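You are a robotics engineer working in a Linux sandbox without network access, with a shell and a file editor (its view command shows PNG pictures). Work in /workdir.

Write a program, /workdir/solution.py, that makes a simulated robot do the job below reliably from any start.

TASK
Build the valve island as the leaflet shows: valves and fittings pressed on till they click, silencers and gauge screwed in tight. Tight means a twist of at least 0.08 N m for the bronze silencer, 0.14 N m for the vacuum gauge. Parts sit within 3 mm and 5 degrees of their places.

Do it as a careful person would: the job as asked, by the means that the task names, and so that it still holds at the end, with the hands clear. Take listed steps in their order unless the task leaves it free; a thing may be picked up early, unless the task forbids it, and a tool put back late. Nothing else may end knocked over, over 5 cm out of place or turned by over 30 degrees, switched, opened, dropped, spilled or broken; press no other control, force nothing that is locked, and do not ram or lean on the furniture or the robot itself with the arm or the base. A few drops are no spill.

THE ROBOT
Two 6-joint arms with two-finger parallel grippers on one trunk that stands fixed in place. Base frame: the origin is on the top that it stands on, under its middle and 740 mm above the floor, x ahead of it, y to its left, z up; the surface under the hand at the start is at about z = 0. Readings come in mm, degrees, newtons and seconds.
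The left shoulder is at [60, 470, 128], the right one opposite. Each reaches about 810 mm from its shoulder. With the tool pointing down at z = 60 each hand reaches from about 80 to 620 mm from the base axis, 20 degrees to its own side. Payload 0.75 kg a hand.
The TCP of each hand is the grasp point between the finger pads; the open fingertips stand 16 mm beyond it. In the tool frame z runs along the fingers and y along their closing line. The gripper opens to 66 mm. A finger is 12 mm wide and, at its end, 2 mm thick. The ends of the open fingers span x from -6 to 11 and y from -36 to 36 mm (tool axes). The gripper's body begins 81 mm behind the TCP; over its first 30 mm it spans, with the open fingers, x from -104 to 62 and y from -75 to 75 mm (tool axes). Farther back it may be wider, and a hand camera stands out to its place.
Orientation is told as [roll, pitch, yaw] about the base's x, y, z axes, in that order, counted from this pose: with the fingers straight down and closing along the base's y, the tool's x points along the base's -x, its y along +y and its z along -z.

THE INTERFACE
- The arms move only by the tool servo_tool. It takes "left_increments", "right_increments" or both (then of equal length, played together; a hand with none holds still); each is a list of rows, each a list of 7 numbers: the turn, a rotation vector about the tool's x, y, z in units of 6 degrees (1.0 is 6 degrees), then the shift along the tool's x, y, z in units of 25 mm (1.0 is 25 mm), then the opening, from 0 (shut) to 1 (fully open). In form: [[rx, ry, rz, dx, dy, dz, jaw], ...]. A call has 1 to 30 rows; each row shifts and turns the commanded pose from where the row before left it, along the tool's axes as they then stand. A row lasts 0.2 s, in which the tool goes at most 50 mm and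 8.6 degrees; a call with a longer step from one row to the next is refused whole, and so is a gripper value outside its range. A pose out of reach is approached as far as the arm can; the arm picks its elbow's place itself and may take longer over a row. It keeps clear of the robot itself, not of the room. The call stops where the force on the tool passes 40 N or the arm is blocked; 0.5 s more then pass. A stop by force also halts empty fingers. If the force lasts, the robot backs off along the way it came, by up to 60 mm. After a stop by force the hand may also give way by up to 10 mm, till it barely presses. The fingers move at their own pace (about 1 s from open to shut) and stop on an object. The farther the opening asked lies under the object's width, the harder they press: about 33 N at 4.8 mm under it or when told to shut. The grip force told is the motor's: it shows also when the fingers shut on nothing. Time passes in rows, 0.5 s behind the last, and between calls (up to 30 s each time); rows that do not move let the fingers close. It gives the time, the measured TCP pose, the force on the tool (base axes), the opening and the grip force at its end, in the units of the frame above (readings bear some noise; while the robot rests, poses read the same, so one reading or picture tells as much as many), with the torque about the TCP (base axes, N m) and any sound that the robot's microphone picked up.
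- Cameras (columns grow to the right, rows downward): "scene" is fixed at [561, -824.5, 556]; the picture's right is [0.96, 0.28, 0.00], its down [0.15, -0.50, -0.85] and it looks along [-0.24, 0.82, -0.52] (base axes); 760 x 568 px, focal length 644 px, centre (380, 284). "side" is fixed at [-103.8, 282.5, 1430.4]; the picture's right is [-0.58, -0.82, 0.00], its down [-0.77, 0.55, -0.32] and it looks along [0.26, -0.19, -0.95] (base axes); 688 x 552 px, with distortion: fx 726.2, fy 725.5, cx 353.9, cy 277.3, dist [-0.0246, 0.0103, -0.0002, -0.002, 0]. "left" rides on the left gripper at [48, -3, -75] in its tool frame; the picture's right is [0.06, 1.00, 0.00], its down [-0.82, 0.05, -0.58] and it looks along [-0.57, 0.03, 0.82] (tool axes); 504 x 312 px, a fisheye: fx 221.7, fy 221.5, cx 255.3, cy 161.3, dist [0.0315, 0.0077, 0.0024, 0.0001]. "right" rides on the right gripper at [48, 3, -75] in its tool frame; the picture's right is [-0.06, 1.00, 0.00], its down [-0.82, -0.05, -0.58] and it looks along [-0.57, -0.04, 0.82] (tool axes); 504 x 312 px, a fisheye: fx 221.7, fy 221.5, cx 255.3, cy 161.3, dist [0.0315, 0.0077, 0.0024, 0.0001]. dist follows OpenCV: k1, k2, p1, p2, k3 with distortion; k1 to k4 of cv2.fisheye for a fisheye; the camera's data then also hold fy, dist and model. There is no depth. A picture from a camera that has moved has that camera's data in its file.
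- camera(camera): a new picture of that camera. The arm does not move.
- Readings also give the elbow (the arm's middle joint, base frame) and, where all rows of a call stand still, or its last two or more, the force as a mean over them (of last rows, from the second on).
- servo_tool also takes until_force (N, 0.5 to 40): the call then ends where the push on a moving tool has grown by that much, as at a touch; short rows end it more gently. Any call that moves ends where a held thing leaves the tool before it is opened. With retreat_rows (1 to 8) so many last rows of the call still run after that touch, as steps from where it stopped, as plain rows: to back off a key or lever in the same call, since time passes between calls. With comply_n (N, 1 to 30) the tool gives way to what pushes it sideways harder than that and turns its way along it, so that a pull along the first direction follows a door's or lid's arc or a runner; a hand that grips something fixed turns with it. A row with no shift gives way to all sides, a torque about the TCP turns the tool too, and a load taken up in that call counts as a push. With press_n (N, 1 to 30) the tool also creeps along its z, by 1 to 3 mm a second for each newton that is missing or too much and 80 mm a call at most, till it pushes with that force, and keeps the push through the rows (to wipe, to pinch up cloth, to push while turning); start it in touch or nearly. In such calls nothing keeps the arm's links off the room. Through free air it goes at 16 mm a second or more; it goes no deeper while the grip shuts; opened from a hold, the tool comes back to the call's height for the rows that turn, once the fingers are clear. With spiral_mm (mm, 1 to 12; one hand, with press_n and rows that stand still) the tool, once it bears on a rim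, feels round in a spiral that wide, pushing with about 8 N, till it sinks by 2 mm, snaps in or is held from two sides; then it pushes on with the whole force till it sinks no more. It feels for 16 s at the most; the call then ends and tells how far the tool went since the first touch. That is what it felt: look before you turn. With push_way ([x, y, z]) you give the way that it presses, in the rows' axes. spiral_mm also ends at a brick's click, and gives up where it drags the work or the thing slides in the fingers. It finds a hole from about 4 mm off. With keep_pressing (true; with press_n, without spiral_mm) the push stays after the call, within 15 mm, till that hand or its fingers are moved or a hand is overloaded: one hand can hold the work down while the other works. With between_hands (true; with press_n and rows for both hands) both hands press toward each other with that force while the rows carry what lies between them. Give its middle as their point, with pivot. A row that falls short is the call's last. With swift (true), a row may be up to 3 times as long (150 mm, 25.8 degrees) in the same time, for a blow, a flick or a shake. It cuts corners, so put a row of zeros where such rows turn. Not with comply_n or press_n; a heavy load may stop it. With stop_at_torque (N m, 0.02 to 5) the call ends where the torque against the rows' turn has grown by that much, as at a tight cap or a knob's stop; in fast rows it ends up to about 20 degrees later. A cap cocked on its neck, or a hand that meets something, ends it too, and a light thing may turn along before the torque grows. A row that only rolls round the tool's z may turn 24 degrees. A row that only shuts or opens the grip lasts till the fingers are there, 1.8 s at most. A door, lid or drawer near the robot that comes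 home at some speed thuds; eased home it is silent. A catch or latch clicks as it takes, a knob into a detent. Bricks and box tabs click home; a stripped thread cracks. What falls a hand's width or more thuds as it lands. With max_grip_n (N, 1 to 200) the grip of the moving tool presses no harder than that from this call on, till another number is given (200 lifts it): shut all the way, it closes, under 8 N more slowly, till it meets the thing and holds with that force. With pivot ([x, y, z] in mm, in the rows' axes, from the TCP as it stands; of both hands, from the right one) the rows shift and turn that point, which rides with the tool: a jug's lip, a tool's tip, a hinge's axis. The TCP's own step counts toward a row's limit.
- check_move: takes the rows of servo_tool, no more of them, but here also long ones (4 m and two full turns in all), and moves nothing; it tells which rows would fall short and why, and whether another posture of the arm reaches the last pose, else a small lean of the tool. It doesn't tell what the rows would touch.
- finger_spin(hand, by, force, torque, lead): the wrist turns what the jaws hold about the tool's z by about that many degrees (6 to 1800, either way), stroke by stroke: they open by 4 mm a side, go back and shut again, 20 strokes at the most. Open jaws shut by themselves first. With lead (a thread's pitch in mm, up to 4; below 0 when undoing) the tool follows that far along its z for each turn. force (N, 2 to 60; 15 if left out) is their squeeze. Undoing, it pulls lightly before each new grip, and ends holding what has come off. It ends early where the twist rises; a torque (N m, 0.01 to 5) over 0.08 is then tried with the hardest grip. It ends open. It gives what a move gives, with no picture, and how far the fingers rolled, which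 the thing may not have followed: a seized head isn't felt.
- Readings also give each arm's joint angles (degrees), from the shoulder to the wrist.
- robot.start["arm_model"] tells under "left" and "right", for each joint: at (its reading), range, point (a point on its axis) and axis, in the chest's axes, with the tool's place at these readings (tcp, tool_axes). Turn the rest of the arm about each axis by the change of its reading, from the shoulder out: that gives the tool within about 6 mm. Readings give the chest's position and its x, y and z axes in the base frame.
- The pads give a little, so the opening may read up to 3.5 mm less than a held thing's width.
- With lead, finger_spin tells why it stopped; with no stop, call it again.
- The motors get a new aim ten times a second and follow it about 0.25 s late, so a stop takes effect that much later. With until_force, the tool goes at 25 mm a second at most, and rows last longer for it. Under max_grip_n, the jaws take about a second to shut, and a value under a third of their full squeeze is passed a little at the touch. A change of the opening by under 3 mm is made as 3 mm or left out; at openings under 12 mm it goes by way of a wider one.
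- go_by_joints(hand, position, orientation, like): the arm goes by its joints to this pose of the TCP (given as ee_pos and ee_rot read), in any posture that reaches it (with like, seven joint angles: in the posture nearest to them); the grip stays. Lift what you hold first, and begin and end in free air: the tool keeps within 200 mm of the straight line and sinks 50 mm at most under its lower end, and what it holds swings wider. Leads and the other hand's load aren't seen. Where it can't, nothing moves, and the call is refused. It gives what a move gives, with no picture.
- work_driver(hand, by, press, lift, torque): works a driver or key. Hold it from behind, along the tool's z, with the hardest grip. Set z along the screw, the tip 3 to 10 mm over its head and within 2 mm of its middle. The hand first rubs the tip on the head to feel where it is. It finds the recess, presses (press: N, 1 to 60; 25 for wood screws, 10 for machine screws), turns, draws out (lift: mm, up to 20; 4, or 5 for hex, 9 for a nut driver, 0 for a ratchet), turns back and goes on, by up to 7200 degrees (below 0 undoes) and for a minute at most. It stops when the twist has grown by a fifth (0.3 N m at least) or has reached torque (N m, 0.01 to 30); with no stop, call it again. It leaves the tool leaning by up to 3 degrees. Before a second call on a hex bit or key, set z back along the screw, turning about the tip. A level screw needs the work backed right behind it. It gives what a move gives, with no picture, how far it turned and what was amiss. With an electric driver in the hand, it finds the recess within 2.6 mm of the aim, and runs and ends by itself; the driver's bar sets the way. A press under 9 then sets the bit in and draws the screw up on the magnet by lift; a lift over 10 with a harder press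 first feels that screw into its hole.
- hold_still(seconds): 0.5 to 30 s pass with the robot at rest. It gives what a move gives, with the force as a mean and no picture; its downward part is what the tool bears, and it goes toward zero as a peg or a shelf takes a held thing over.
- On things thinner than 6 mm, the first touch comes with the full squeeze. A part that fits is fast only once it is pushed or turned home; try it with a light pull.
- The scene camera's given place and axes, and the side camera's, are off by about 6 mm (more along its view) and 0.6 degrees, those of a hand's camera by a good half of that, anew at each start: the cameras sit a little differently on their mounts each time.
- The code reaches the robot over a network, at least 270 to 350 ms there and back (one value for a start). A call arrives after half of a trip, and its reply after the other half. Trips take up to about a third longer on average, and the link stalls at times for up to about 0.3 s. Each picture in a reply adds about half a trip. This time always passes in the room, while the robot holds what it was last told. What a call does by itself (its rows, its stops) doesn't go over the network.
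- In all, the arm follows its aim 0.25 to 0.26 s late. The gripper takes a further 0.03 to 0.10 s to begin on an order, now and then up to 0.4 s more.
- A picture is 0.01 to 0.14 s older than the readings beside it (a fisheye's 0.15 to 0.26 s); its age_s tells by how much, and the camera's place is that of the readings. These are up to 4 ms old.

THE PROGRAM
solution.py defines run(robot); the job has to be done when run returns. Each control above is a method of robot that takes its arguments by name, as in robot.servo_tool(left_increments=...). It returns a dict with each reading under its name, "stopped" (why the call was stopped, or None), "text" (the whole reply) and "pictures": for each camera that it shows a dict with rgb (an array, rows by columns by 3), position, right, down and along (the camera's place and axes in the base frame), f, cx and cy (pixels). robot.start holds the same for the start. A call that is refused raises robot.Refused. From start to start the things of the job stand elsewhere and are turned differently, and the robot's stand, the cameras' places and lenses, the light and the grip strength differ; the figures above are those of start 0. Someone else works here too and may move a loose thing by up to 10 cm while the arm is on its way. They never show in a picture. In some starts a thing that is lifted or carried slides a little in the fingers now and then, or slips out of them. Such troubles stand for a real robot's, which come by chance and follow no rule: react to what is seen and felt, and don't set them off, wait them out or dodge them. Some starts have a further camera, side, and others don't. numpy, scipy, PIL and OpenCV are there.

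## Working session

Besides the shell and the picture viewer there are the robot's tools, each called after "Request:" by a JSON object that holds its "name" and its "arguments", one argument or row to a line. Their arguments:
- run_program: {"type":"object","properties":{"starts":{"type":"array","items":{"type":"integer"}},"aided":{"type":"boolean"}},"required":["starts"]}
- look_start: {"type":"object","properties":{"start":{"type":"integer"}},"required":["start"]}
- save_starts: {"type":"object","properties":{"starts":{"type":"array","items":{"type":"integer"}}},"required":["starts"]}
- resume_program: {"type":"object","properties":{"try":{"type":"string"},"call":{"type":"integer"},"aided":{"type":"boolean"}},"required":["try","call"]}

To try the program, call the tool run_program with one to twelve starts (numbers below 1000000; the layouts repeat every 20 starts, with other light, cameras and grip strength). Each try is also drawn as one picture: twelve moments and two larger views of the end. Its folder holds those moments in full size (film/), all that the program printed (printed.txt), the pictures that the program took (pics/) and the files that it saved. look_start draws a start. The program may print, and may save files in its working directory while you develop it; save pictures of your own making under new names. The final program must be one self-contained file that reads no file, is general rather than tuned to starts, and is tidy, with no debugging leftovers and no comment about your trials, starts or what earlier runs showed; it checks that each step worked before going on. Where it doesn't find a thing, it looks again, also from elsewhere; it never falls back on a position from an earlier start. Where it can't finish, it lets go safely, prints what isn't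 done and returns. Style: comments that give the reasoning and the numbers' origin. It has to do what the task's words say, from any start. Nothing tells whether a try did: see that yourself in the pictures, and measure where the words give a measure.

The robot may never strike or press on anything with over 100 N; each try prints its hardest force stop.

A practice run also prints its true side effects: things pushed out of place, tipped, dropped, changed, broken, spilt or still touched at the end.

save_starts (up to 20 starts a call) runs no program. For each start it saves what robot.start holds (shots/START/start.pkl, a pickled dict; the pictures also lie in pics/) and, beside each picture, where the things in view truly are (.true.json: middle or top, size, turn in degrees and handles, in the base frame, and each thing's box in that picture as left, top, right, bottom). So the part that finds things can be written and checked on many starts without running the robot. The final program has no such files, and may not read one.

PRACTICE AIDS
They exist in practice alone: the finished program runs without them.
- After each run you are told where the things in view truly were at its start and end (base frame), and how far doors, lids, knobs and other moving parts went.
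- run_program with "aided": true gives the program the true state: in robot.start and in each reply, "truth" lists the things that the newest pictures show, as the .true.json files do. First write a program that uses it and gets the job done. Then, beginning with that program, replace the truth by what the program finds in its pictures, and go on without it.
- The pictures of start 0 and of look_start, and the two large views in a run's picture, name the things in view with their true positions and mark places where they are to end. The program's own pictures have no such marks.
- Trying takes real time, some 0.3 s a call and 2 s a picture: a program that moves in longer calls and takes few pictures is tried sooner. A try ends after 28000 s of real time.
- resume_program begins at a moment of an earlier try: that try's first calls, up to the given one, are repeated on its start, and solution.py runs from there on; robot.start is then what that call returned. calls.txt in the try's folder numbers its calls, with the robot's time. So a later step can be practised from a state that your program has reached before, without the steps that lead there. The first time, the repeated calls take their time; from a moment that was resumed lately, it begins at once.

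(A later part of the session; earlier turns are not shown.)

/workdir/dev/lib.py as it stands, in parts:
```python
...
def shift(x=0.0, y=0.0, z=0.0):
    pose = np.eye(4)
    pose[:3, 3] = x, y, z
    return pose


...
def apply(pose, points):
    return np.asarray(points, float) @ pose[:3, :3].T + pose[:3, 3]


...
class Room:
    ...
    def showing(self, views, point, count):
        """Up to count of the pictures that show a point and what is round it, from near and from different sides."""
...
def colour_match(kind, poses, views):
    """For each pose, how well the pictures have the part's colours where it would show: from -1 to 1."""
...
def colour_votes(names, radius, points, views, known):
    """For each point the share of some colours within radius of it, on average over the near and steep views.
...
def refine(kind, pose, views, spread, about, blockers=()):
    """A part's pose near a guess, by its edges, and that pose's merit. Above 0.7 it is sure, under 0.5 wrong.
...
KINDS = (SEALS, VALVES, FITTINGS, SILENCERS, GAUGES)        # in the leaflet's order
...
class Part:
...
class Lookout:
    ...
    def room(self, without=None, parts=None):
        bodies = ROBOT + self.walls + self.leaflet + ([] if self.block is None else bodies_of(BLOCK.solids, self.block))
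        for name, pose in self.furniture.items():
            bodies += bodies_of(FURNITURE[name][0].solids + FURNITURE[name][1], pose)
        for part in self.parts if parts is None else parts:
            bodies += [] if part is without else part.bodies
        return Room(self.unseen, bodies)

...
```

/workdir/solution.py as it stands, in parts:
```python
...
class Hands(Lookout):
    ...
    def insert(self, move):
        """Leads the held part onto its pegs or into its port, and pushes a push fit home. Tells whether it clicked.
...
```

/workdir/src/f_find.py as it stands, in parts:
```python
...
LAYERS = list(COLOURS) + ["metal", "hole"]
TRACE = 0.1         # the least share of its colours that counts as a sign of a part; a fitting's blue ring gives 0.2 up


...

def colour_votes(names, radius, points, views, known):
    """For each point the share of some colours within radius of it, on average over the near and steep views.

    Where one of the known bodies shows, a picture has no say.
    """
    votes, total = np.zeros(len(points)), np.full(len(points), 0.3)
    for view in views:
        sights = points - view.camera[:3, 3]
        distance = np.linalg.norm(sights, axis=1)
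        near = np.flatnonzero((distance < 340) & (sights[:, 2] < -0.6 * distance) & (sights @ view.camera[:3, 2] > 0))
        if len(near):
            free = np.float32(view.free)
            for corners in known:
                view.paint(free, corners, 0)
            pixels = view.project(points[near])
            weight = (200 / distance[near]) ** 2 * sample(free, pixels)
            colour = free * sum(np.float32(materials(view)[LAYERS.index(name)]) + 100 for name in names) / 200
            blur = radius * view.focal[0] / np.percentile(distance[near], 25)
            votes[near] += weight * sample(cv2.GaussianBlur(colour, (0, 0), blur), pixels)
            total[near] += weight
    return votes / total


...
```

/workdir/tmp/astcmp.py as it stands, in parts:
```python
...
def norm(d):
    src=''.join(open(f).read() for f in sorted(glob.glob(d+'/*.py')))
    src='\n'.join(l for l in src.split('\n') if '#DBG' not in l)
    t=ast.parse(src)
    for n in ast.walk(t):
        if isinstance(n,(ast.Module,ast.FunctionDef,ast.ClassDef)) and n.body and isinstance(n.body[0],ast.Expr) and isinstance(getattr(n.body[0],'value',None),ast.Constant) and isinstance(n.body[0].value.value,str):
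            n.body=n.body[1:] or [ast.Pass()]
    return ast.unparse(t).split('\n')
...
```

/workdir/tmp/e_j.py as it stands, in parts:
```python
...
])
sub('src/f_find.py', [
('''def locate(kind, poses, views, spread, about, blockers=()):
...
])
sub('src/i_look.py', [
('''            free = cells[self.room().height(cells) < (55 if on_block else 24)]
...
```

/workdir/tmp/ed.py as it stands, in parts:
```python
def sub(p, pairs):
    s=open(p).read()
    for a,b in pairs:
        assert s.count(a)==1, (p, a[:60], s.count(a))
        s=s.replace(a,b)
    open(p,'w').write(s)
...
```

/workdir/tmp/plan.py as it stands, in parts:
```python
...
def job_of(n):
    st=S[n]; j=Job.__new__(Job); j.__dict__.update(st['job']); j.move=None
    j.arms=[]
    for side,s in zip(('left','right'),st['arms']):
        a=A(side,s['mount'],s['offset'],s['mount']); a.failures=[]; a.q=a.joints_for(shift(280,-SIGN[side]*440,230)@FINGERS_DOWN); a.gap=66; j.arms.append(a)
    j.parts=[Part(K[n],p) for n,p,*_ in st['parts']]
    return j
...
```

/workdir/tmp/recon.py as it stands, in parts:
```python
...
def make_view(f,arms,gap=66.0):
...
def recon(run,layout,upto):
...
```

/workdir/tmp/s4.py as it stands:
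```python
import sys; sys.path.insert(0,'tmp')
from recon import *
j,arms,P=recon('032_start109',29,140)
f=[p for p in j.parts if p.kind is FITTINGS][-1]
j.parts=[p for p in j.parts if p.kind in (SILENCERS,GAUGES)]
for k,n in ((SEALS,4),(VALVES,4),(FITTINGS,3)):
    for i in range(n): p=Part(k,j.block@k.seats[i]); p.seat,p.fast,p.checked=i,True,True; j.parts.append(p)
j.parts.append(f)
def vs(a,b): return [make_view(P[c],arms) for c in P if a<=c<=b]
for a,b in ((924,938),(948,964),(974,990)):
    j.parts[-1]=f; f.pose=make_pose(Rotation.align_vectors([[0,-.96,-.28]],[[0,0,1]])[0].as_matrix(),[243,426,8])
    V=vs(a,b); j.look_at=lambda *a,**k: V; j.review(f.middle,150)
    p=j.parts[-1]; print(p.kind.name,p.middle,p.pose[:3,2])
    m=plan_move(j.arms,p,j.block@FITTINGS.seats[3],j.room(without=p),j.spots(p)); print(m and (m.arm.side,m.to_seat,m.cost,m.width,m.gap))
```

View /workdir/tmp/b.png

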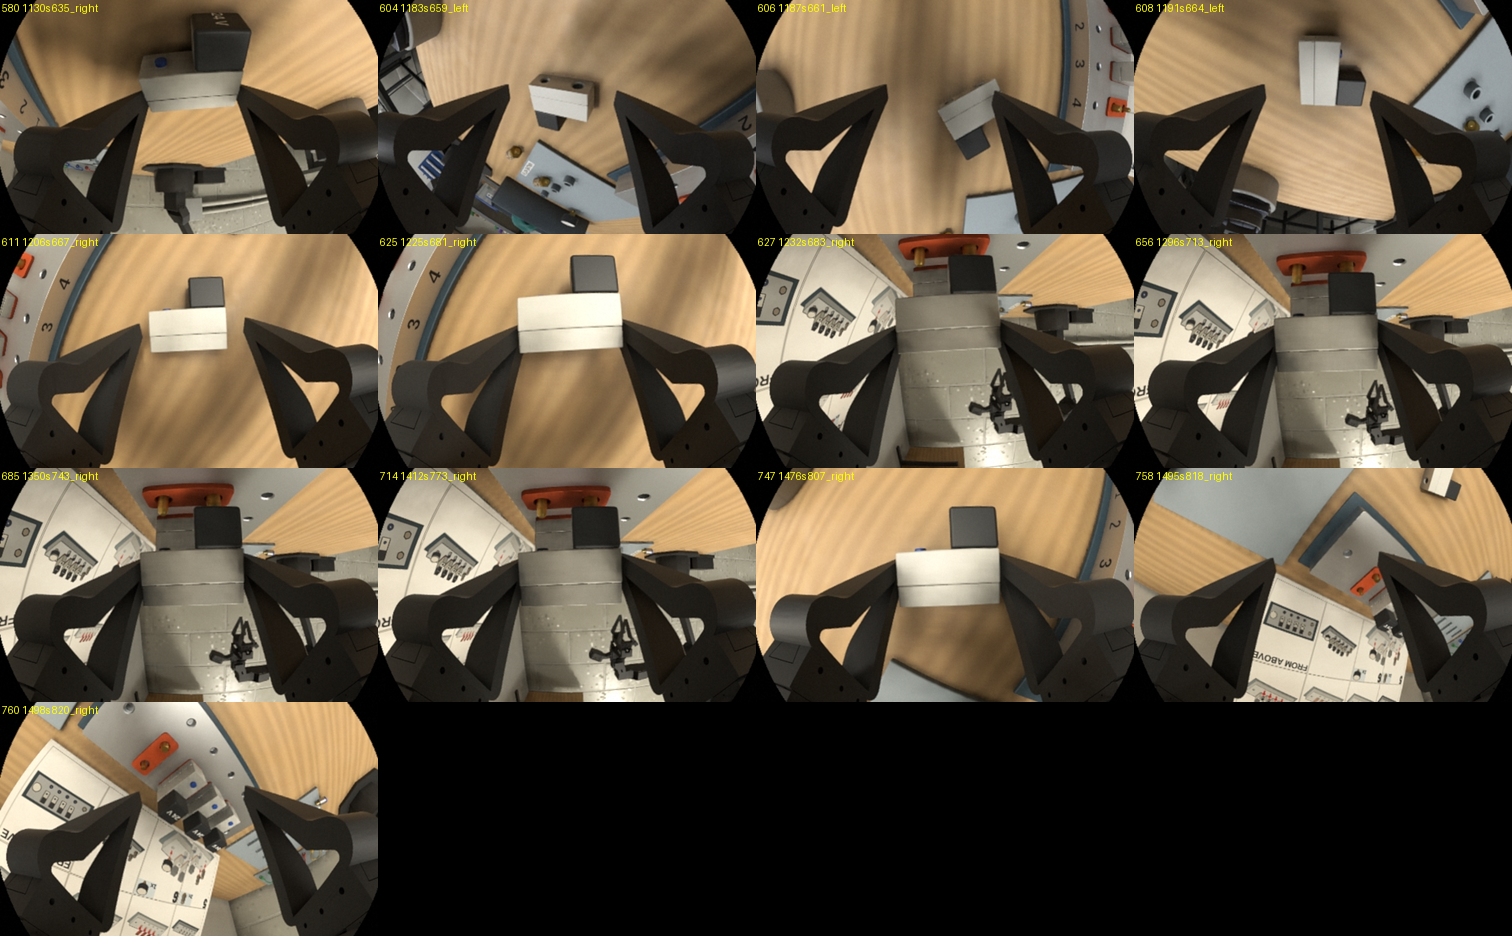

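View /workdir/tmp/sheet.png

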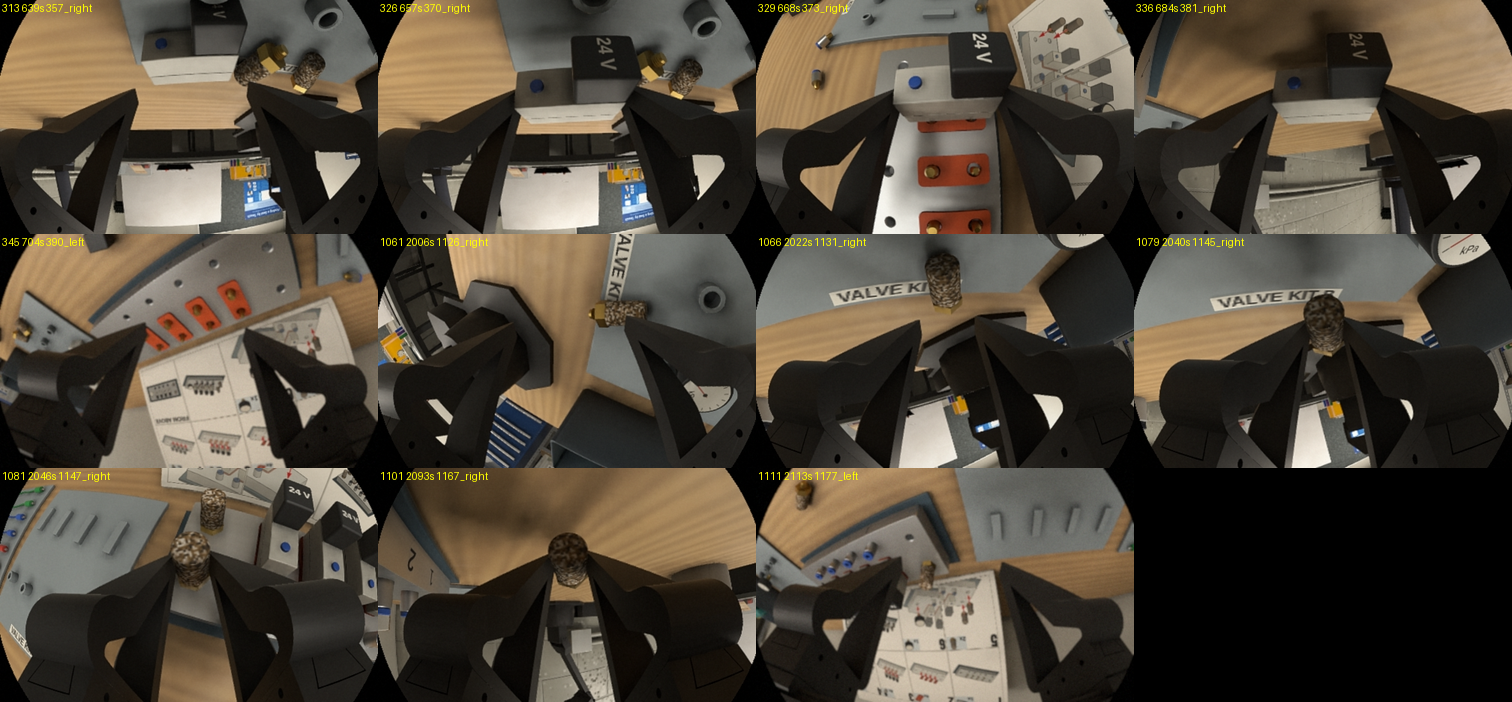

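```bash
cd /workdir && python - <<'E'
import sys; sys.path.insert(0,'tmp')
from ed import sub
sub('src/f_find.py',[('''TRACE = 0.1         # the least share of its colours that counts as a sign of a part; a fitting's blue ring gives 0.2 up
''','''TRACE = 0.1     # the least share of a colour that hints at a part; the faintest, a fitting's blue ring, has 0.2 or more
''')])
E
./build.sh && diff tmp/solution_032.py solution.py; awk 'length>120' solution.py | wc -l; grep -c DBG solution.py; grep -nE "open\(|pickle|truth|import " solution.py; python -m py_compile solution.py && python tmp/s4.py | head -4; cp solution.py tmp/solution_033.py; rm -rf tmp/src_033; cp -r src tmp/src_033; df -h /workdir | tail -1
```

```text
1132a1133
> TRACE = 0.1     # the least share of a colour that hints at a part; the faintest, a fitting's blue ring, has 0.2 or more
1781c1782
<                 if sum(merit > 0.72 for merit, _ in fits) >= self.missing(kind) or votes.max(initial=0) < 0.1:
---
>                 if sum(merit > 0.72 for merit, _ in fits) >= self.missing(kind) or votes.max(initial=0) < TRACE:
1814c1815,1817
<         return pose, merit
---
>         # A label's lettering has edges enough to pass for a small part, but it has none of its colours.
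>         sign = kind.signs[False]
>         return pose, merit * (colour_votes(sign.colours, sign.radius, apply(pose, [sign.point]), views, [])[0] > TRACE)
0
0
9:import re
10:from collections import namedtuple
11:from functools import lru_cache
13:import cv2
14:import numpy as np
15:from scipy.ndimage import maximum_filter
16:from scipy.optimize import least_squares
17:from scipy.spatial import ConvexHull
18:from scipy.spatial.transform import Rotation
    gone push-in fitting [243.58 420.7    5.59] 0.0
  spotted push-in fitting [318.67 393.63  16.69] 0.88
push-in fitting [318.67 393.63  16.69] [0.96 0.3  0.03]
('left', np.True_, np.float64(17.053114332350823), np.int64(16), np.int64(22))
/dev/vda        252G  8.1G   74G  10% /
```

```bash
cd /workdir && cat > tmp/s6.py <<'E'
import sys,io,contextlib; sys.path.insert(0,'tmp')
from recon import *
for st in map(int,sys.argv[1:]):
    run='032_start%d'%st; lay=20+st%20
    with contextlib.redirect_stdout(io.StringIO()): j,arms,P=recon(run,lay,0)
    d=j.block[:3,3]-job_of(lay).block[:3,3]
    for p in j.parts: p.pose=shift(*d)@p.pose
    seated=[Part(k,j.block@s) for k in KINDS for s in k.seats]
    calls=[c for c in P if c>150]; groups=[]
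    for c in calls:
        if groups and c-groups[-1][-1]==2: groups[-1].append(c)
        else: groups.append([c])
    bare=j.room(parts=[])
    for g in groups:
        if len(g)<2: continue
        V=[make_view(P[c],arms,None) for c in g]; V=[v for v in V if np.isfinite(v.q).all()]
        for p in j.parts+seated:
            near=bare.showing(V,p.middle,4)
            if len(near)<2 or min(np.linalg.norm(v.camera[:3,3]-p.middle) for v in near)>(170 if len(g)<6 else 330): continue
            pose,merit=refine(p.kind,p.pose,near,(3,3,3,6,6,12),shift(*p.kind.middle)); s=p.kind.signs[False]
            if merit>0.7 and colour_match(p.kind,pose[None],near)[0]>0.1: print('seat' if p in seated else 'loose',p.kind.name.split()[-1],'%.2f %.2f'%(merit,colour_votes(s.colours,s.radius,apply(pose,[s.point]),near,[])[0]),st,g[0],len(g),len(near),flush=True)
E
(timeout 170 python tmp/s6.py 101 102 103 104 109 > tmp/s6a.txt 2>&1 &) ; timeout 170 python tmp/s6.py 105 106 107 108 110 > tmp/s6b.txt 2>&1; sleep 10; cat tmp/s6a.txt tmp/s6b.txt | python -c "
import sys,collections,numpy as np
D=collections.defaultdict(list)
for l in sys.stdin:
    w=l.split()
    if w[0] in('seat','loose'): D[w[0],w[1]].append(float(w[3]))
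    else: print(l,end='')
np.set_printoptions(precision=2,suppress=True)
for k,v in sorted(D.items()): print(k,len(v),np.percentile(v,[0,2,10,50]))
"; cat tmp/s6a.txt tmp/s6b.txt | awk '$4<0.15' | head -30
```

```text
('loose', 'fitting') 81 [0.   0.01 0.18 0.34]
('loose', 'gauge') 24 [0.   0.   0.62 0.79]
('loose', 'seal') 55 [0.4  0.42 0.48 0.56]
('loose', 'silencer') 43 [0.   0.28 0.54 0.69]
('loose', 'valve') 54 [0.51 0.58 0.63 0.73]
('seat', 'fitting') 56 [0.   0.   0.   0.62]
('seat', 'gauge') 9 [0.87 0.87 0.88 0.89]
('seat', 'seal') 35 [0.   0.   0.39 0.5 ]
('seat', 'silencer') 12 [0.48 0.49 0.52 0.62]
('seat', 'valve') 105 [0.   0.   0.61 0.73]
loose fitting 0.82 0.00 101 177 3 3
seat valve 0.83 0.00 102 807 3 2
seat fitting 0.88 0.00 102 807 3 2
seat fitting 0.80 0.00 102 827 2 2
seat fitting 0.83 0.00 102 827 2 2
seat seal 1.12 0.00 103 444 13 4
seat valve 0.90 0.00 103 492 4 2
seat valve 0.94 0.00 103 492 4 3
seat valve 0.78 0.00 103 591 4 2
loose fitting 0.89 0.14 103 659 3 2
seat fitting 0.73 0.00 103 779 3 2
seat valve 0.87 0.00 103 850 2 2
seat fitting 0.77 0.00 103 915 3 2
seat fitting 0.80 0.00 103 915 3 2
seat fitting 0.87 0.00 103 938 2 2
seat fitting 0.83 0.00 103 938 2 2
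loose fitting 0.83 0.01 104 562 4 3
loose gauge 0.99 0.00 104 627 6 2
loose fitting 0.93 0.00 104 660 4 3
seat fitting 0.77 0.00 104 856 3 2
seat fitting 0.91 0.00 109 924 11 2
seat fitting 0.90 0.00 109 948 12 4
seat fitting 0.91 0.00 109 1000 13 4
seat fitting 0.81 0.00 109 1054 12 3
seat fitting 0.76 0.00 105 1192 3 2
seat fitting 0.93 0.00 105 1240 3 3
loose fitting 0.91 0.12 106 177 4 3
seat valve 0.95 0.00 106 458 4 2
loose silencer 0.96 0.00 106 520 6 2
loose gauge 0.91 0.00 106 520 6 3
```

```bash
cd /workdir && python - <<'E'
import sys; sys.path.insert(0,'tmp')
from ed import sub
sub('src/f_find.py',[('''def colour_votes(names, radius, points, views, known):
    """For each point the share of some colours within radius of it, on average over the near and steep views.

    Where one of the known bodies shows, a picture has no say.
    """''','''def colour_votes(names, radius, points, views, known=(), dip=0.6):
    """For each point the share of some colours within radius of it, on average over the views from near by.

    A picture has no say where one of the known bodies shows, nor where its line of sight dips by a sine less than dip.
    """'''),('''(sights[:, 2] < -0.6 * distance) & (sights @ view.camera[:3, 2] > 0))''','''(sights[:, 2] < -dip * distance) & (sights @ view.camera[:3, 2] > 0))''')])
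sub('src/i_look.py',[('''        return pose, merit * (colour_votes(sign.colours, sign.radius, apply(pose, [sign.point]), views, [])[0] > TRACE)
''','''        share = colour_votes(sign.colours, sign.radius, apply(pose, [sign.point]), views, dip=0)[0]
        return pose, merit if share > TRACE / 2 else 0.0
''')])
E
./build.sh; sed -i 's/near,\[\])\[0\]/near,dip=0)[0]/' tmp/s6.py tmp/s3.py
(timeout 170 python tmp/s6.py 101 102 103 104 109 > tmp/s6a.txt 2>&1 &) ; timeout 170 python tmp/s6.py 105 106 107 108 110 > tmp/s6b.txt 2>&1; sleep 10; cat tmp/s6a.txt tmp/s6b.txt | python -c "
import sys,collections,numpy as np
D=collections.defaultdict(list)
for l in sys.stdin:
    w=l.split()
    if w[0] in('seat','loose'): D[w[0],w[1]].append(float(w[3]))
    else: print(l,end='')
np.set_printoptions(precision=2,suppress=True)
for k,v in sorted(D.items()): print(k,len(v),np.percentile(v,[0,2,10,50]))
"; cat tmp/s6a.txt tmp/s6b.txt | awk '$4<0.15' | head -30
(python tmp/s3.py 101 102 103 104 109 > tmp/s3a.txt 2>&1 &) ; python tmp/s3.py 105 106 107 108 110 > tmp/s3b.txt 2>&1; sleep 12; cat tmp/s3a.txt tmp/s3b.txt | awk '($1=="ghost" && $4>0.45) || ($1=="real" && $4<0.7) || ($1!="real" && $1!="ghost")'; cat tmp/s3a.txt tmp/s3b.txt | awk '$1=="ghost" && $3=="fitting"{printf "%s ", $6}'; python tmp/s4.py
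```

```text
('loose', 'fitting') 81 [0.02 0.07 0.18 0.34]
('loose', 'gauge') 24 [0.56 0.62 0.74 0.8 ]
('loose', 'seal') 55 [0.4  0.44 0.48 0.56]
('loose', 'silencer') 43 [0.33 0.38 0.56 0.7 ]
('loose', 'valve') 54 [0.51 0.62 0.65 0.73]
('seat', 'fitting') 59 [0.1  0.42 0.52 0.65]
('seat', 'gauge') 9 [0.87 0.87 0.88 0.89]
('seat', 'seal') 35 [0.   0.   0.39 0.49]
('seat', 'silencer') 12 [0.53 0.54 0.57 0.62]
('seat', 'valve') 105 [0.   0.54 0.65 0.74]
seat seal 1.12 0.00 103 444 13 4
loose fitting 0.89 0.11 103 659 3 2
loose fitting 0.83 0.02 104 562 4 3
loose fitting 0.93 0.02 104 660 4 3
loose fitting 0.89 0.14 109 651 5 3
seat fitting 0.81 0.10 109 1054 12 3
seat valve 0.95 0.00 106 458 4 2
seat seal 0.94 0.00 107 428 2 2
loose fitting 0.84 0.12 110 846 3 3
real 104 fitting 0.67 0.27 0.35 [475. 372.  16.]
ghost 105 silencer 0.52 -0.12 0.31 [214. 566.   1.]
0.00 0.00 0.00 0.00 0.00 0.00 0.00 0.00 0.00 0.00 0.00 0.00 0.00 0.00 0.00 0.00 0.00 0.00 0.00 0.00     gone push-in fitting [243.58 420.7    5.59] 0.0
  spotted push-in fitting [318.67 393.63  16.69] 0.88
push-in fitting [318.67 393.63  16.69] [0.96 0.3  0.03]
('left', np.True_, np.float64(17.053114332350823), np.int64(16), np.int64(22))
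    gone push-in fitting [243.82 420.54   5.46] 0.0
  spotted push-in fitting [318.19 393.19  16.99] 0.87
push-in fitting [318.19 393.19  16.99] [0.95 0.3  0.02]
('left', np.True_, np.float64(17.664797053114476), np.int64(16), np.int64(22))
    gone push-in fitting [244.01 420.94   5.12] 0.0
  spotted push-in fitting [318.48 393.72  17.13] 0.91
push-in fitting [318.48 393.72  17.13] [0.95 0.3  0.07]
('left', np.True_, np.float64(16.287878870468933), np.int64(16), np.int64(22))
```

```bash
cd /workdir && python - <<'E'
import sys; sys.path.insert(0,'tmp')
from ed import sub
sub('src/f_find.py',[('''TRACE = 0.1     # the least share of a colour that hints at a part; the faintest, a fitting's blue ring, has 0.2 or more
''',''),('''nor where its line of sight dips by a sine less than dip.''','''nor where it looks down too little (dip is the sine).''')])
sub('src/i_look.py',[('''< TRACE:''','''< 0.1:'''),('''        # A label's lettering has edges enough to pass for a small part, but it has none of its colours.
''','''        # A label's lettering has edges enough to pass for a small part, but it has none of its colours. Even the
        # faintest sign, a fitting's blue ring, makes up a tenth or more of what is round it.
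'''),('''share > TRACE / 2''','''share > 0.05''')])
E
./build.sh && diff tmp/solution_032.py solution.py; awk 'length>120' solution.py | wc -l; grep -c "DBG\|TRACE" solution.py; python -m py_compile solution.py && python tmp/s4.py | head -4; cp solution.py tmp/solution_033.py; rm -rf tmp/src_033; cp -r src tmp/src_033
```

```text
1191,1192c1191,1192
< def colour_votes(names, radius, points, views, known):
<     """For each point the share of some colours within radius of it, on average over the near and steep views.
---
> def colour_votes(names, radius, points, views, known=(), dip=0.6):
>     """For each point the share of some colours within radius of it, on average over the views from near by.
1194c1194
<     Where one of the known bodies shows, a picture has no say.
---
>     A picture has no say where one of the known bodies shows, nor where it looks down too little (dip is the sine).
1200c1200
<         near = np.flatnonzero((distance < 340) & (sights[:, 2] < -0.6 * distance) & (sights @ view.camera[:3, 2] > 0))
---
>         near = np.flatnonzero((distance < 340) & (sights[:, 2] < -dip * distance) & (sights @ view.camera[:3, 2] > 0))
1814c1814,1818
<         return pose, merit
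---
>         # A label's lettering has edges enough to pass for a small part, but it has none of its colours. Even the
>         # faintest sign, a fitting's blue ring, makes up a tenth or more of what is round it.
>         sign = kind.signs[False]
>         share = colour_votes(sign.colours, sign.radius, apply(pose, [sign.point]), views, dip=0)[0]
>         return pose, merit if share > 0.05 else 0.0
0
0
    gone push-in fitting [243.58 420.7    5.59] 0.0
  spotted push-in fitting [318.67 393.63  16.69] 0.88
push-in fitting [318.67 393.63  16.69] [0.96 0.3  0.03]
('left', np.True_, np.float64(17.053114332350823), np.int64(16), np.int64(22))
```

Request:
{"name": "run_program", "arguments": {
  "starts": [111,112,113,114,115,116,117,118,119,120]
}}

```text
start 111: the program ran to its end; ended at 2098 s after 1190 calls; force stops 1, the hardest at 40 N; side effects: none; picture: runs/033_start111/film.png
truly, at the start (base frame, mm): manifold block middle [404.0, -3.0, 25.0], turned -85.0 degrees; valve seal middle [430.0, 383.0, 18.0], turned -90.0 degrees; valve seal middle [430.0, 327.0, 18.0], turned -90.0 degrees; valve seal middle [430.0, 271.0, 18.0], turned -90.0 degrees; valve seal middle [430.0, 215.0, 18.0], turned -90.0 degrees; solenoid valve middle [455.0, -257.0, 19.0], turned 178.0 degrees; push-in fitting middle [457.0, 449.0, 8.0], turned -71.0 degrees; solenoid valve middle [236.0, -249.0, 19.0], turned -174.0 degrees; push-in fitting middle [282.0, 395.0, 16.0], turned -106.0 degrees; solenoid valve middle [501.0, -406.0, 17.0], turned -3.0 degrees; push-in fitting middle [531.0, 243.0, 8.0], turned -159.0 degrees; solenoid valve middle [314.0, -417.0, 19.0], turned 77.0 degrees; push-in fitting middle [495.0, 236.0, 16.0], turned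 168.0 degrees; bronze silencer middle [443.0, -359.0, 18.0], turned 34.0 degrees; bronze silencer middle [260.0, -313.0, 18.0], turned 60.0 degrees; vacuum gauge middle [515.0, -285.0, 21.0], turned 67.0 degrees
truly, at the end (base frame, mm): manifold block middle [404.0, -3.0, 25.0], turned -85.0 degrees; valve seal middle [428.0, -67.0, 37.0], turned 94.0 degrees; valve seal middle [424.0, -23.0, 37.0], turned -85.0 degrees; valve seal middle [416.0, 64.0, 37.0], turned -85.0 degrees; valve seal middle [419.0, 20.0, 37.0], turned -85.0 degrees; solenoid valve middle [420.0, 20.0, 66.0], turned -84.0 degrees; push-in fitting middle [362.0, 59.0, 41.0], turned 52.0 degrees; solenoid valve middle [424.0, -24.0, 66.0], turned -85.0 degrees; push-in fitting middle [374.0, -72.0, 41.0], turned -170.0 degrees; solenoid valve middle [428.0, -68.0, 66.0], turned -85.0 degrees; push-in fitting middle [366.0, 15.0, 41.0], turned 148.0 degrees; solenoid valve middle [415.0, 64.0, 66.0], turned -84.0 degrees; push-in fitting middle [370.0, -29.0, 41.0], turned -136.0 degrees; bronze silencer middle [364.0, 116.0, 50.0], turned 107.0 degrees; bronze silencer middle [420.0, 121.0, 50.0], turned 112.0 degrees; vacuum gauge middle [415.0, -125.0, 48.0], turned 85.0 degrees
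The valve island is built.

start 112: the program ran to its end; ended at 1988 s after 1146 calls; force stops 0; side effects: none; picture: runs/033_start112/film.png
truly, at the start (base frame, mm): manifold block middle [395.0, -56.0, 25.0], turned -83.0 degrees; valve seal middle [409.0, 340.0, 18.0], turned -88.0 degrees; valve seal middle [411.0, 284.0, 18.0], turned -88.0 degrees; valve seal middle [413.0, 228.0, 18.0], turned -88.0 degrees; valve seal middle [416.0, 172.0, 18.0], turned -88.0 degrees; solenoid valve middle [373.0, -472.0, 19.0], turned -176.0 degrees; push-in fitting middle [486.0, 347.0, 10.0], turned -37.0 degrees; solenoid valve middle [377.0, -308.0, 19.0], turned 68.0 degrees; push-in fitting middle [245.0, 181.0, 16.0], turned 103.0 degrees; solenoid valve middle [459.0, -483.0, 19.0], turned -86.0 degrees; push-in fitting middle [247.0, 243.0, 16.0], turned 97.0 degrees; solenoid valve middle [224.0, -351.0, 18.0], turned -176.0 degrees; push-in fitting middle [468.0, 155.0, 16.0], turned 127.0 degrees; bronze silencer middle [482.0, -309.0, 18.0], turned -42.0 degrees; bronze silencer middle [224.0, -485.0, 10.0], turned 21.0 degrees; vacuum gauge middle [221.0, -280.0, 19.0], turned -141.0 degrees
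truly, at the end (base frame, mm): manifold block middle [395.0, -56.0, 25.0], turned -83.0 degrees; valve seal middle [420.0, -119.0, 37.0], turned 97.0 degrees; valve seal middle [405.0, 11.0, 37.0], turned -83.0 degrees; valve seal middle [410.0, -32.0, 37.0], turned -83.0 degrees; valve seal middle [415.0, -75.0, 37.0], turned -83.0 degrees; solenoid valve middle [421.0, -120.0, 66.0], turned -83.0 degrees; push-in fitting middle [351.0, 5.0, 41.0], turned -156.0 degrees; solenoid valve middle [410.0, -32.0, 66.0], turned -82.0 degrees; push-in fitting middle [367.0, -126.0, 41.0], turned 143.0 degrees; solenoid valve middle [404.0, 11.0, 66.0], turned -82.0 degrees; push-in fitting middle [362.0, -83.0, 41.0], turned -168.0 degrees; solenoid valve middle [415.0, -76.0, 66.0], turned -82.0 degrees; push-in fitting middle [356.0, -39.0, 41.0], turned 143.0 degrees; bronze silencer middle [407.0, 68.0, 50.0], turned 81.0 degrees; bronze silencer middle [352.0, 61.0, 50.0], turned 146.0 degrees; vacuum gauge middle [410.0, -177.0, 48.0], turned -142.0 degrees
The valve island is built.

start 113: the program ran to its end; ended at 2217 s after 1257 calls; force stops 0; side effects: none; picture: runs/033_start113/film.png
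truly, at the start (base frame, mm): manifold block middle [410.0, -23.0, 25.0], turned -89.0 degrees; valve seal middle [415.0, 388.0, 18.0], turned -87.0 degrees; valve seal middle [418.0, 332.0, 18.0], turned -87.0 degrees; valve seal middle [421.0, 276.0, 18.0], turned -87.0 degrees; valve seal middle [423.0, 220.0, 18.0], turned -87.0 degrees; solenoid valve middle [498.0, -285.0, 19.0], turned -7.0 degrees; push-in fitting middle [352.0, 221.0, 16.0], turned 32.0 degrees; solenoid valve middle [370.0, -289.0, 19.0], turned -136.0 degrees; push-in fitting middle [430.0, 177.0, 10.0], turned -89.0 degrees; solenoid valve middle [278.0, -240.0, 19.0], turned 96.0 degrees; push-in fitting middle [476.0, 372.0, 16.0], turned -142.0 degrees; solenoid valve middle [270.0, -312.0, 19.0], turned -117.0 degrees; push-in fitting middle [194.0, 284.0, 8.0], turned -39.0 degrees; bronze silencer middle [373.0, -454.0, 14.0], turned 145.0 degrees; bronze silencer middle [535.0, -391.0, 10.0], turned -8.0 degrees; vacuum gauge middle [224.0, -401.0, 21.0], turned -52.0 degrees
truly, at the end (base frame, mm): manifold block middle [409.0, -23.0, 25.0], turned -89.0 degrees; valve seal middle [426.0, 43.0, 37.0], turned -90.0 degrees; valve seal middle [429.0, -88.0, 37.0], turned 91.0 degrees; valve seal middle [427.0, 0.0, 37.0], turned -89.0 degrees; valve seal middle [428.0, -44.0, 37.0], turned -89.0 degrees; solenoid valve middle [427.0, -1.0, 66.0], turned -89.0 degrees; push-in fitting middle [373.0, -2.0, 41.0], turned 173.0 degrees; solenoid valve middle [426.0, 43.0, 66.0], turned -89.0 degrees; push-in fitting middle [372.0, 42.0, 41.0], turned -172.0 degrees; solenoid valve middle [428.0, -45.0, 66.0], turned -89.0 degrees; push-in fitting middle [374.0, -46.0, 41.0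], turned -148.0 degrees; solenoid valve middle [429.0, -89.0, 66.0], turned -89.0 degrees; push-in fitting middle [375.0, -90.0, 41.0], turned 130.0 degrees; bronze silencer middle [435.0, 100.0, 50.0], turned 105.0 degrees; bronze silencer middle [379.0, 99.0, 50.0], turned -60.0 degrees; vacuum gauge middle [412.0, -145.0, 48.0], turned -29.0 degrees
Trouble: a solenoid valve is not where it was.
The valve island is built.

start 114: the program ran to its end; ended at 2004 s after 1122 calls; force stops 0; side effects: none; picture: runs/033_start114/film.png
truly, at the start (base frame, mm): manifold block middle [358.0, 32.0, 25.0], turned -82.0 degrees; valve seal middle [408.0, 450.0, 18.0], turned -85.0 degrees; valve seal middle [412.0, 394.0, 18.0], turned -85.0 degrees; valve seal middle [417.0, 338.0, 18.0], turned -85.0 degrees; valve seal middle [421.0, 282.0, 18.0], turned -85.0 degrees; solenoid valve middle [372.0, -189.0, 19.0], turned 67.0 degrees; push-in fitting middle [273.0, 385.0, 16.0], turned 104.0 degrees; solenoid valve middle [637.0, -334.0, 11.0], turned -174.0 degrees; push-in fitting middle [466.0, 378.0, 16.0], turned 179.0 degrees; solenoid valve middle [523.0, -233.0, 16.0], turned 0.0 degrees; push-in fitting middle [342.0, 299.0, 16.0], turned 25.0 degrees; solenoid valve middle [231.0, -247.0, 18.0], turned -180.0 degrees; push-in fitting middle [362.0, 265.0, 16.0], turned -116.0 degrees; bronze silencer middle [310.0, -237.0, 18.0], turned 80.0 degrees; bronze silencer middle [483.0, -420.0, 10.0], turned -84.0 degrees; vacuum gauge middle [381.0, -352.0, 29.0], turned -84.0 degrees
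truly, at the end (base frame, mm): manifold block middle [358.0, 32.0, 25.0], turned -82.0 degrees; valve seal middle [378.0, 13.0, 37.0], turned -81.0 degrees; valve seal middle [366.0, 100.0, 37.0], turned -81.0 degrees; valve seal middle [373.0, 56.0, 37.0], turned -82.0 degrees; valve seal middle [385.0, -30.0, 37.0], turned -82.0 degrees; solenoid valve middle [385.0, -31.0, 66.0], turned -81.0 degrees; push-in fitting middle [312.0, 92.0, 41.0], turned -174.0 degrees; solenoid valve middle [379.0, 13.0, 66.0], turned -81.0 degrees; push-in fitting middle [332.0, -38.0, 41.0], turned 169.0 degrees; solenoid valve middle [372.0, 56.0, 66.0], turned -81.0 degrees; push-in fitting middle [325.0, 5.0, 41.0], turned -152.0 degrees; solenoid valve middle [366.0, 100.0, 66.0], turned -81.0 degrees; push-in fitting middle [319.0, 49.0, 41.0], turned -175.0 degrees; bronze silencer middle [368.0, 157.0, 50.0], turned -2.0 degrees; bronze silencer middle [312.0, 149.0, 50.0], turned -38.0 degrees; vacuum gauge middle [375.0, -88.0, 48.0], turned -80.0 degrees
Trouble: the arm was stopped on its way.
The valve island is built.

start 115: the program ran to its end; ended at 1845 s after 1089 calls; force stops 0; side effects: none; picture: runs/033_start115/film.png
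truly, at the start (base frame, mm): manifold block middle [412.0, -75.0, 25.0], turned -88.0 degrees; valve seal middle [430.0, 333.0, 18.0], turned -90.0 degrees; valve seal middle [430.0, 277.0, 18.0], turned -90.0 degrees; valve seal middle [430.0, 221.0, 18.0], turned -90.0 degrees; valve seal middle [430.0, 165.0, 18.0], turned -90.0 degrees; solenoid valve middle [466.0, -325.0, 19.0], turned -39.0 degrees; push-in fitting middle [351.0, 381.0, 10.0], turned 72.0 degrees; solenoid valve middle [239.0, -469.0, 19.0], turned 180.0 degrees; push-in fitting middle [376.0, 332.0, 16.0], turned -55.0 degrees; solenoid valve middle [287.0, -296.0, 19.0], turned -53.0 degrees; push-in fitting middle [244.0, 242.0, 16.0], turned 93.0 degrees; solenoid valve middle [495.0, -390.0, 19.0], turned 28.0 degrees; push-in fitting middle [539.0, 252.0, 8.0], turned -131.0 degrees; bronze silencer middle [263.0, -352.0, 18.0], turned -14.0 degrees; bronze silencer middle [356.0, -292.0, 18.0], turned -27.0 degrees; vacuum gauge middle [372.0, -479.0, 29.0], turned 106.0 degrees
truly, at the end (base frame, mm): manifold block middle [412.0, -75.0, 25.0], turned -88.0 degrees; valve seal middle [433.0, -140.0, 37.0], turned 92.0 degrees; valve seal middle [430.0, -52.0, 37.0], turned -87.0 degrees; valve seal middle [428.0, -7.0, 37.0], turned -88.0 degrees; valve seal middle [431.0, -95.0, 37.0], turned -88.0 degrees; solenoid valve middle [429.0, -52.0, 66.0], turned -88.0 degrees; push-in fitting middle [379.0, -142.0, 41.0], turned 123.0 degrees; solenoid valve middle [428.0, -8.0, 66.0], turned -87.0 degrees; push-in fitting middle [375.0, -54.0, 41.0], turned 177.0 degrees; solenoid valve middle [433.0, -140.0, 66.0], turned -88.0 degrees; push-in fitting middle [377.0, -98.0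, 41.0], turned 161.0 degrees; solenoid valve middle [431.0, -96.0, 66.0], turned -88.0 degrees; push-in fitting middle [374.0, -10.0, 41.0], turned 98.0 degrees; bronze silencer middle [379.0, 46.0, 50.0], turned 107.0 degrees; bronze silencer middle [435.0, 48.0, 50.0], turned 105.0 degrees; vacuum gauge middle [417.0, -197.0, 48.0], turned 69.0 degrees
Trouble: the arm was stopped on its way.
The valve island is built.

start 116: the program ran to its end; ended at 3812 s after 2037 calls; force stops 1, the hardest at 54 N; side effects: none; picture: runs/033_start116/film.png
truly, at the start (base frame, mm): manifold block middle [399.0, -49.0, 25.0], turned -91.0 degrees; valve seal middle [413.0, 337.0, 18.0], turned -90.0 degrees; valve seal middle [413.0, 281.0, 18.0], turned -90.0 degrees; valve seal middle [413.0, 225.0, 18.0], turned -90.0 degrees; valve seal middle [412.0, 169.0, 18.0], turned -90.0 degrees; solenoid valve middle [228.0, -350.0, 19.0], turned 104.0 degrees; push-in fitting middle [265.0, 195.0, 16.0], turned 10.0 degrees; solenoid valve middle [540.0, -353.0, 11.0], turned -50.0 degrees; push-in fitting middle [277.0, 68.0, 8.0], turned -91.0 degrees; solenoid valve middle [419.0, -364.0, 19.0], turned 140.0 degrees; push-in fitting middle [231.0, 138.0, 16.0], turned 90.0 degrees; solenoid valve middle [348.0, -309.0, 19.0], turned -46.0 degrees; push-in fitting middle [258.0, 281.0, 16.0], turned 83.0 degrees; bronze silencer middle [285.0, -501.0, 10.0], turned 66.0 degrees; bronze silencer middle [387.0, -451.0, 18.0], turned -8.0 degrees; vacuum gauge middle [483.0, -450.0, 21.0], turned -44.0 degrees
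truly, at the end (base frame, mm): manifold block middle [399.0, -49.0, 25.0], turned -91.0 degrees; valve seal middle [416.0, -115.0, 37.0], turned 92.0 degrees; valve seal middle [418.0, -27.0, 37.0], turned -91.0 degrees; valve seal middle [418.0, 16.0, 37.0], turned -91.0 degrees; valve seal middle [417.0, -72.0, 37.0], turned -91.0 degrees; solenoid valve middle [417.0, -28.0, 66.0], turned -90.0 degrees; push-in fitting middle [361.0, -115.0, 41.0], turned 110.0 degrees; solenoid valve middle [418.0, 16.0, 66.0], turned -91.0 degrees; push-in fitting middle [364.0, 17.0, 41.0], turned 2.0 degrees; solenoid valve middle [415.0, -116.0, 66.0], turned -91.0 degrees; push-in fitting middle [363.0, -27.0, 41.0], turned 137.0 degrees; solenoid valve middle [416.0, -72.0, 66.0], turned -90.0 degrees; push-in fitting middle [362.0, -71.0, 41.0], turned -161.0 degrees; bronze silencer middle [373.0, 73.0, 50.0], turned 14.0 degrees; bronze silencer middle [429.0, 72.0, 50.0], turned -31.0 degrees; vacuum gauge middle [396.0, -171.0, 48.0], turned -34.0 degrees
Trouble: a solenoid valve has slipped out of the fingers.
Trouble: a solenoid valve is not right down.
Trouble: a push-in fitting is not made out in the hand.
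Trouble: a push-in fitting is not where it was.
Trouble: a vacuum gauge is not where it was.
The valve island is built.

start 117: the program ran to its end; ended at 2294 s after 1283 calls; force stops 0; side effects: none; picture: runs/033_start117/film.png
truly, at the start (base frame, mm): manifold block middle [368.0, 95.0, 25.0], turned -95.0 degrees; valve seal middle [420.0, 497.0, 18.0], turned -91.0 degrees; valve seal middle [419.0, 441.0, 18.0], turned -91.0 degrees; valve seal middle [417.0, 385.0, 18.0], turned -91.0 degrees; valve seal middle [416.0, 329.0, 18.0], turned -91.0 degrees; solenoid valve middle [507.0, -231.0, 18.0], turned 0.0 degrees; push-in fitting middle [465.0, 329.0, 16.0], turned 71.0 degrees; solenoid valve middle [439.0, -327.0, 19.0], turned -56.0 degrees; push-in fitting middle [496.0, 455.0, 10.0], turned -4.0 degrees; solenoid valve middle [408.0, -199.0, 19.0], turned 150.0 degrees; push-in fitting middle [319.0, 349.0, 16.0], turned 67.0 degrees; solenoid valve middle [335.0, -257.0, 19.0], turned -47.0 degrees; push-in fitting middle [505.0, 346.0, 8.0], turned -37.0 degrees; bronze silencer middle [399.0, -97.0, 16.0], turned 13.0 degrees; bronze silencer middle [265.0, -157.0, 18.0], turned -118.0 degrees; vacuum gauge middle [262.0, -335.0, 29.0], turned 27.0 degrees
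truly, at the end (base frame, mm): manifold block middle [368.0, 95.0, 25.0], turned -95.0 degrees; valve seal middle [391.0, 160.0, 37.0], turned -94.0 degrees; valve seal middle [380.0, 28.0, 37.0], turned -95.0 degrees; valve seal middle [383.0, 71.0, 37.0], turned -95.0 degrees; valve seal middle [387.0, 116.0, 37.0], turned -95.0 degrees; solenoid valve middle [384.0, 72.0, 66.0], turned -95.0 degrees; push-in fitting middle [326.0, 33.0, 41.0], turned -128.0 degrees; solenoid valve middle [387.0, 115.0, 66.0], turned -95.0 degrees; push-in fitting middle [330.0, 76.0, 41.0], turned -114.0 degrees; solenoid valve middle [391.0, 159.0, 66.0], turned -95.0 degrees; push-in fitting middle [337.0, 164.0, 41.0], turned -145.0 degrees; solenoid valve middle [380.0, 28.0, 66.0], turned -95.0 degrees; push-in fitting middle [334.0, 120.0, 41.0], turned -179.0 degrees; bronze silencer middle [350.0, 219.0, 50.0], turned 147.0 degrees; bronze silencer middle [406.0, 214.0, 50.0], turned -36.0 degrees; vacuum gauge middle [357.0, -26.0, 48.0], turned 23.0 degrees
Trouble: a vacuum gauge is not where it was.
The valve island is built.

start 118: the program ran to its end; ended at 1887 s after 1093 calls; force stops 0; side effects: none; picture: runs/033_start118/film.png
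truly, at the start (base frame, mm): manifold block middle [396.0, -55.0, 25.0], turned -89.0 degrees; valve seal middle [430.0, 333.0, 18.0], turned -90.0 degrees; valve seal middle [430.0, 277.0, 18.0], turned -90.0 degrees; valve seal middle [430.0, 221.0, 18.0], turned -90.0 degrees; valve seal middle [430.0, 165.0, 18.0], turned -90.0 degrees; solenoid valve middle [458.0, -304.0, 19.0], turned -128.0 degrees; push-in fitting middle [376.0, 186.0, 16.0], turned -149.0 degrees; solenoid valve middle [265.0, -363.0, 19.0], turned -8.0 degrees; push-in fitting middle [253.0, 179.0, 16.0], turned 175.0 degrees; solenoid valve middle [411.0, -375.0, 19.0], turned 126.0 degrees; push-in fitting middle [329.0, 305.0, 16.0], turned 107.0 degrees; solenoid valve middle [547.0, -363.0, 11.0], turned -156.0 degrees; push-in fitting middle [277.0, 252.0, 16.0], turned -53.0 degrees; bronze silencer middle [489.0, -443.0, 18.0], turned -149.0 degrees; bronze silencer middle [376.0, -454.0, 18.0], turned 115.0 degrees; vacuum gauge middle [267.0, -268.0, 29.0], turned 175.0 degrees
truly, at the end (base frame, mm): manifold block middle [396.0, -55.0, 25.0], turned -89.0 degrees; valve seal middle [416.0, -121.0, 37.0], turned 91.0 degrees; valve seal middle [413.0, 11.0, 37.0], turned -88.0 degrees; valve seal middle [415.0, -77.0, 37.0], turned -89.0 degrees; valve seal middle [414.0, -32.0, 37.0], turned -88.0 degrees; solenoid valve middle [414.0, -33.0, 66.0], turned -89.0 degrees; push-in fitting middle [361.0, -78.0, 41.0], turned -177.0 degrees; solenoid valve middle [413.0, 11.0, 66.0], turned -89.0 degrees; push-in fitting middle [362.0, -122.0, 41.0], turned 157.0 degrees; solenoid valve middle [415.0, -77.0, 66.0], turned -87.0 degrees; push-in fitting middle [359.0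, 10.0, 41.0], turned 178.0 degrees; solenoid valve middle [416.0, -121.0, 66.0], turned -89.0 degrees; push-in fitting middle [360.0, -34.0, 41.0], turned 179.0 degrees; bronze silencer middle [366.0, 66.0, 50.0], turned 92.0 degrees; bronze silencer middle [422.0, 67.0, 50.0], turned 78.0 degrees; vacuum gauge middle [399.0, -177.0, 48.0], turned 131.0 degrees
Trouble: a solenoid valve is not where it was.
The valve island is built.

start 119: the program ran to its end; ended at 2100 s after 1181 calls; force stops 0; side effects: none; picture: runs/033_start119/film.png
truly, at the start (base frame, mm): manifold block middle [363.0, 44.0, 25.0], turned -85.0 degrees; valve seal middle [414.0, 442.0, 18.0], turned -88.0 degrees; valve seal middle [415.0, 386.0, 18.0], turned -88.0 degrees; valve seal middle [417.0, 330.0, 18.0], turned -88.0 degrees; valve seal middle [419.0, 274.0, 18.0], turned -88.0 degrees; solenoid valve middle [234.0, -222.0, 18.0], turned 180.0 degrees; push-in fitting middle [483.0, 201.0, 8.0], turned -80.0 degrees; solenoid valve middle [508.0, -367.0, 18.0], turned 0.0 degrees; push-in fitting middle [210.0, 419.0, 9.0], turned -136.0 degrees; solenoid valve middle [285.0, -303.0, 19.0], turned -114.0 degrees; push-in fitting middle [250.0, 327.0, 16.0], turned -152.0 degrees; solenoid valve middle [416.0, -385.0, 19.0], turned -91.0 degrees; push-in fitting middle [176.0, 291.0, 8.0], turned 139.0 degrees; bronze silencer middle [284.0, -174.0, 18.0], turned 95.0 degrees; bronze silencer middle [511.0, -239.0, 14.0], turned -102.0 degrees; vacuum gauge middle [310.0, -386.0, 29.0], turned -107.0 degrees
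truly, at the end (base frame, mm): manifold block middle [362.0, 44.0, 25.0], turned -85.0 degrees; valve seal middle [378.0, 68.0, 37.0], turned -84.0 degrees; valve seal middle [374.0, 112.0, 37.0], turned -84.0 degrees; valve seal middle [383.0, 24.0, 37.0], turned -85.0 degrees; valve seal middle [387.0, -20.0, 37.0], turned -84.0 degrees; solenoid valve middle [374.0, 111.0, 66.0], turned -84.0 degrees; push-in fitting middle [333.0, -25.0, 41.0], turned -170.0 degrees; solenoid valve middle [378.0, 68.0, 66.0], turned -84.0 degrees; push-in fitting middle [325.0, 63.0, 41.0], turned -127.0 degrees; solenoid valve middle [382.0, 24.0, 66.0], turned -85.0 degrees; push-in fitting middle [321.0, 107.0, 41.0], turned -176.0 degrees; solenoid valve middle [386.0, -20.0, 66.0], turned -85.0 degrees; push-in fitting middle [329.0, 19.0, 41.0], turned 16.0 degrees; bronze silencer middle [379.0, 168.0, 50.0], turned -40.0 degrees; bronze silencer middle [323.0, 163.0, 50.0], turned 139.0 degrees; vacuum gauge middle [374.0, -77.0, 48.0], turned -141.0 degrees
Trouble: the arm was stopped on its way.
The valve island is built.

start 120: the program ran to its end; ended at 2114 s after 1209 calls; force stops 0; side effects: none; picture: runs/033_start120/film.png
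truly, at the start (base frame, mm): manifold block middle [401.0, 42.0, 25.0], turned -88.0 degrees; valve seal middle [430.0, 433.0, 18.0], turned -90.0 degrees; valve seal middle [430.0, 377.0, 18.0], turned -90.0 degrees; valve seal middle [430.0, 321.0, 18.0], turned -90.0 degrees; valve seal middle [430.0, 265.0, 18.0], turned -90.0 degrees; solenoid valve middle [386.0, -184.0, 19.0], turned 108.0 degrees; push-in fitting middle [524.0, 449.0, 8.0], turned -91.0 degrees; solenoid valve middle [509.0, -233.0, 18.0], turned 0.0 degrees; push-in fitting middle [483.0, 252.0, 16.0], turned 174.0 degrees; solenoid valve middle [255.0, -334.0, 19.0], turned 99.0 degrees; push-in fitting middle [486.0, 345.0, 16.0], turned -112.0 degrees; solenoid valve middle [216.0, -250.0, 15.0], turned 180.0 degrees; push-in fitting middle [258.0, 304.0, 16.0], turned -142.0 degrees; bronze silencer middle [240.0, -172.0, 18.0], turned 76.0 degrees; bronze silencer middle [304.0, -169.0, 18.0], turned 170.0 degrees; vacuum gauge middle [532.0, -374.0, 21.0], turned 90.0 degrees
truly, at the end (base frame, mm): manifold block middle [401.0, 42.0, 25.0], turned -88.0 degrees; valve seal middle [419.0, 65.0, 37.0], turned -88.0 degrees; valve seal middle [420.0, 21.0, 37.0], turned -88.0 degrees; valve seal middle [416.0, 109.0, 37.0], turned -88.0 degrees; valve seal middle [422.0, -23.0, 37.0], turned -87.0 degrees; solenoid valve middle [418.0, 65.0, 66.0], turned -88.0 degrees; push-in fitting middle [364.0, 63.0, 41.0], turned -173.0 degrees; solenoid valve middle [422.0, -23.0, 66.0], turned -88.0 degrees; push-in fitting middle [362.0, 107.0, 41.0], turned 157.0 degrees; solenoid valve middle [416.0, 109.0, 66.0], turned -88.0 degrees; push-in fitting middle [366.0, 19.0, 41.0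], turned 171.0 degrees; solenoid valve middle [420.0, 21.0, 66.0], turned -88.0 degrees; push-in fitting middle [368.0, -25.0, 41.0], turned 177.0 degrees; bronze silencer middle [368.0, 163.0, 50.0], turned 136.0 degrees; bronze silencer middle [424.0, 165.0, 50.0], turned -27.0 degrees; vacuum gauge middle [406.0, -80.0, 48.0], turned -162.0 degrees
The valve island is built.
```

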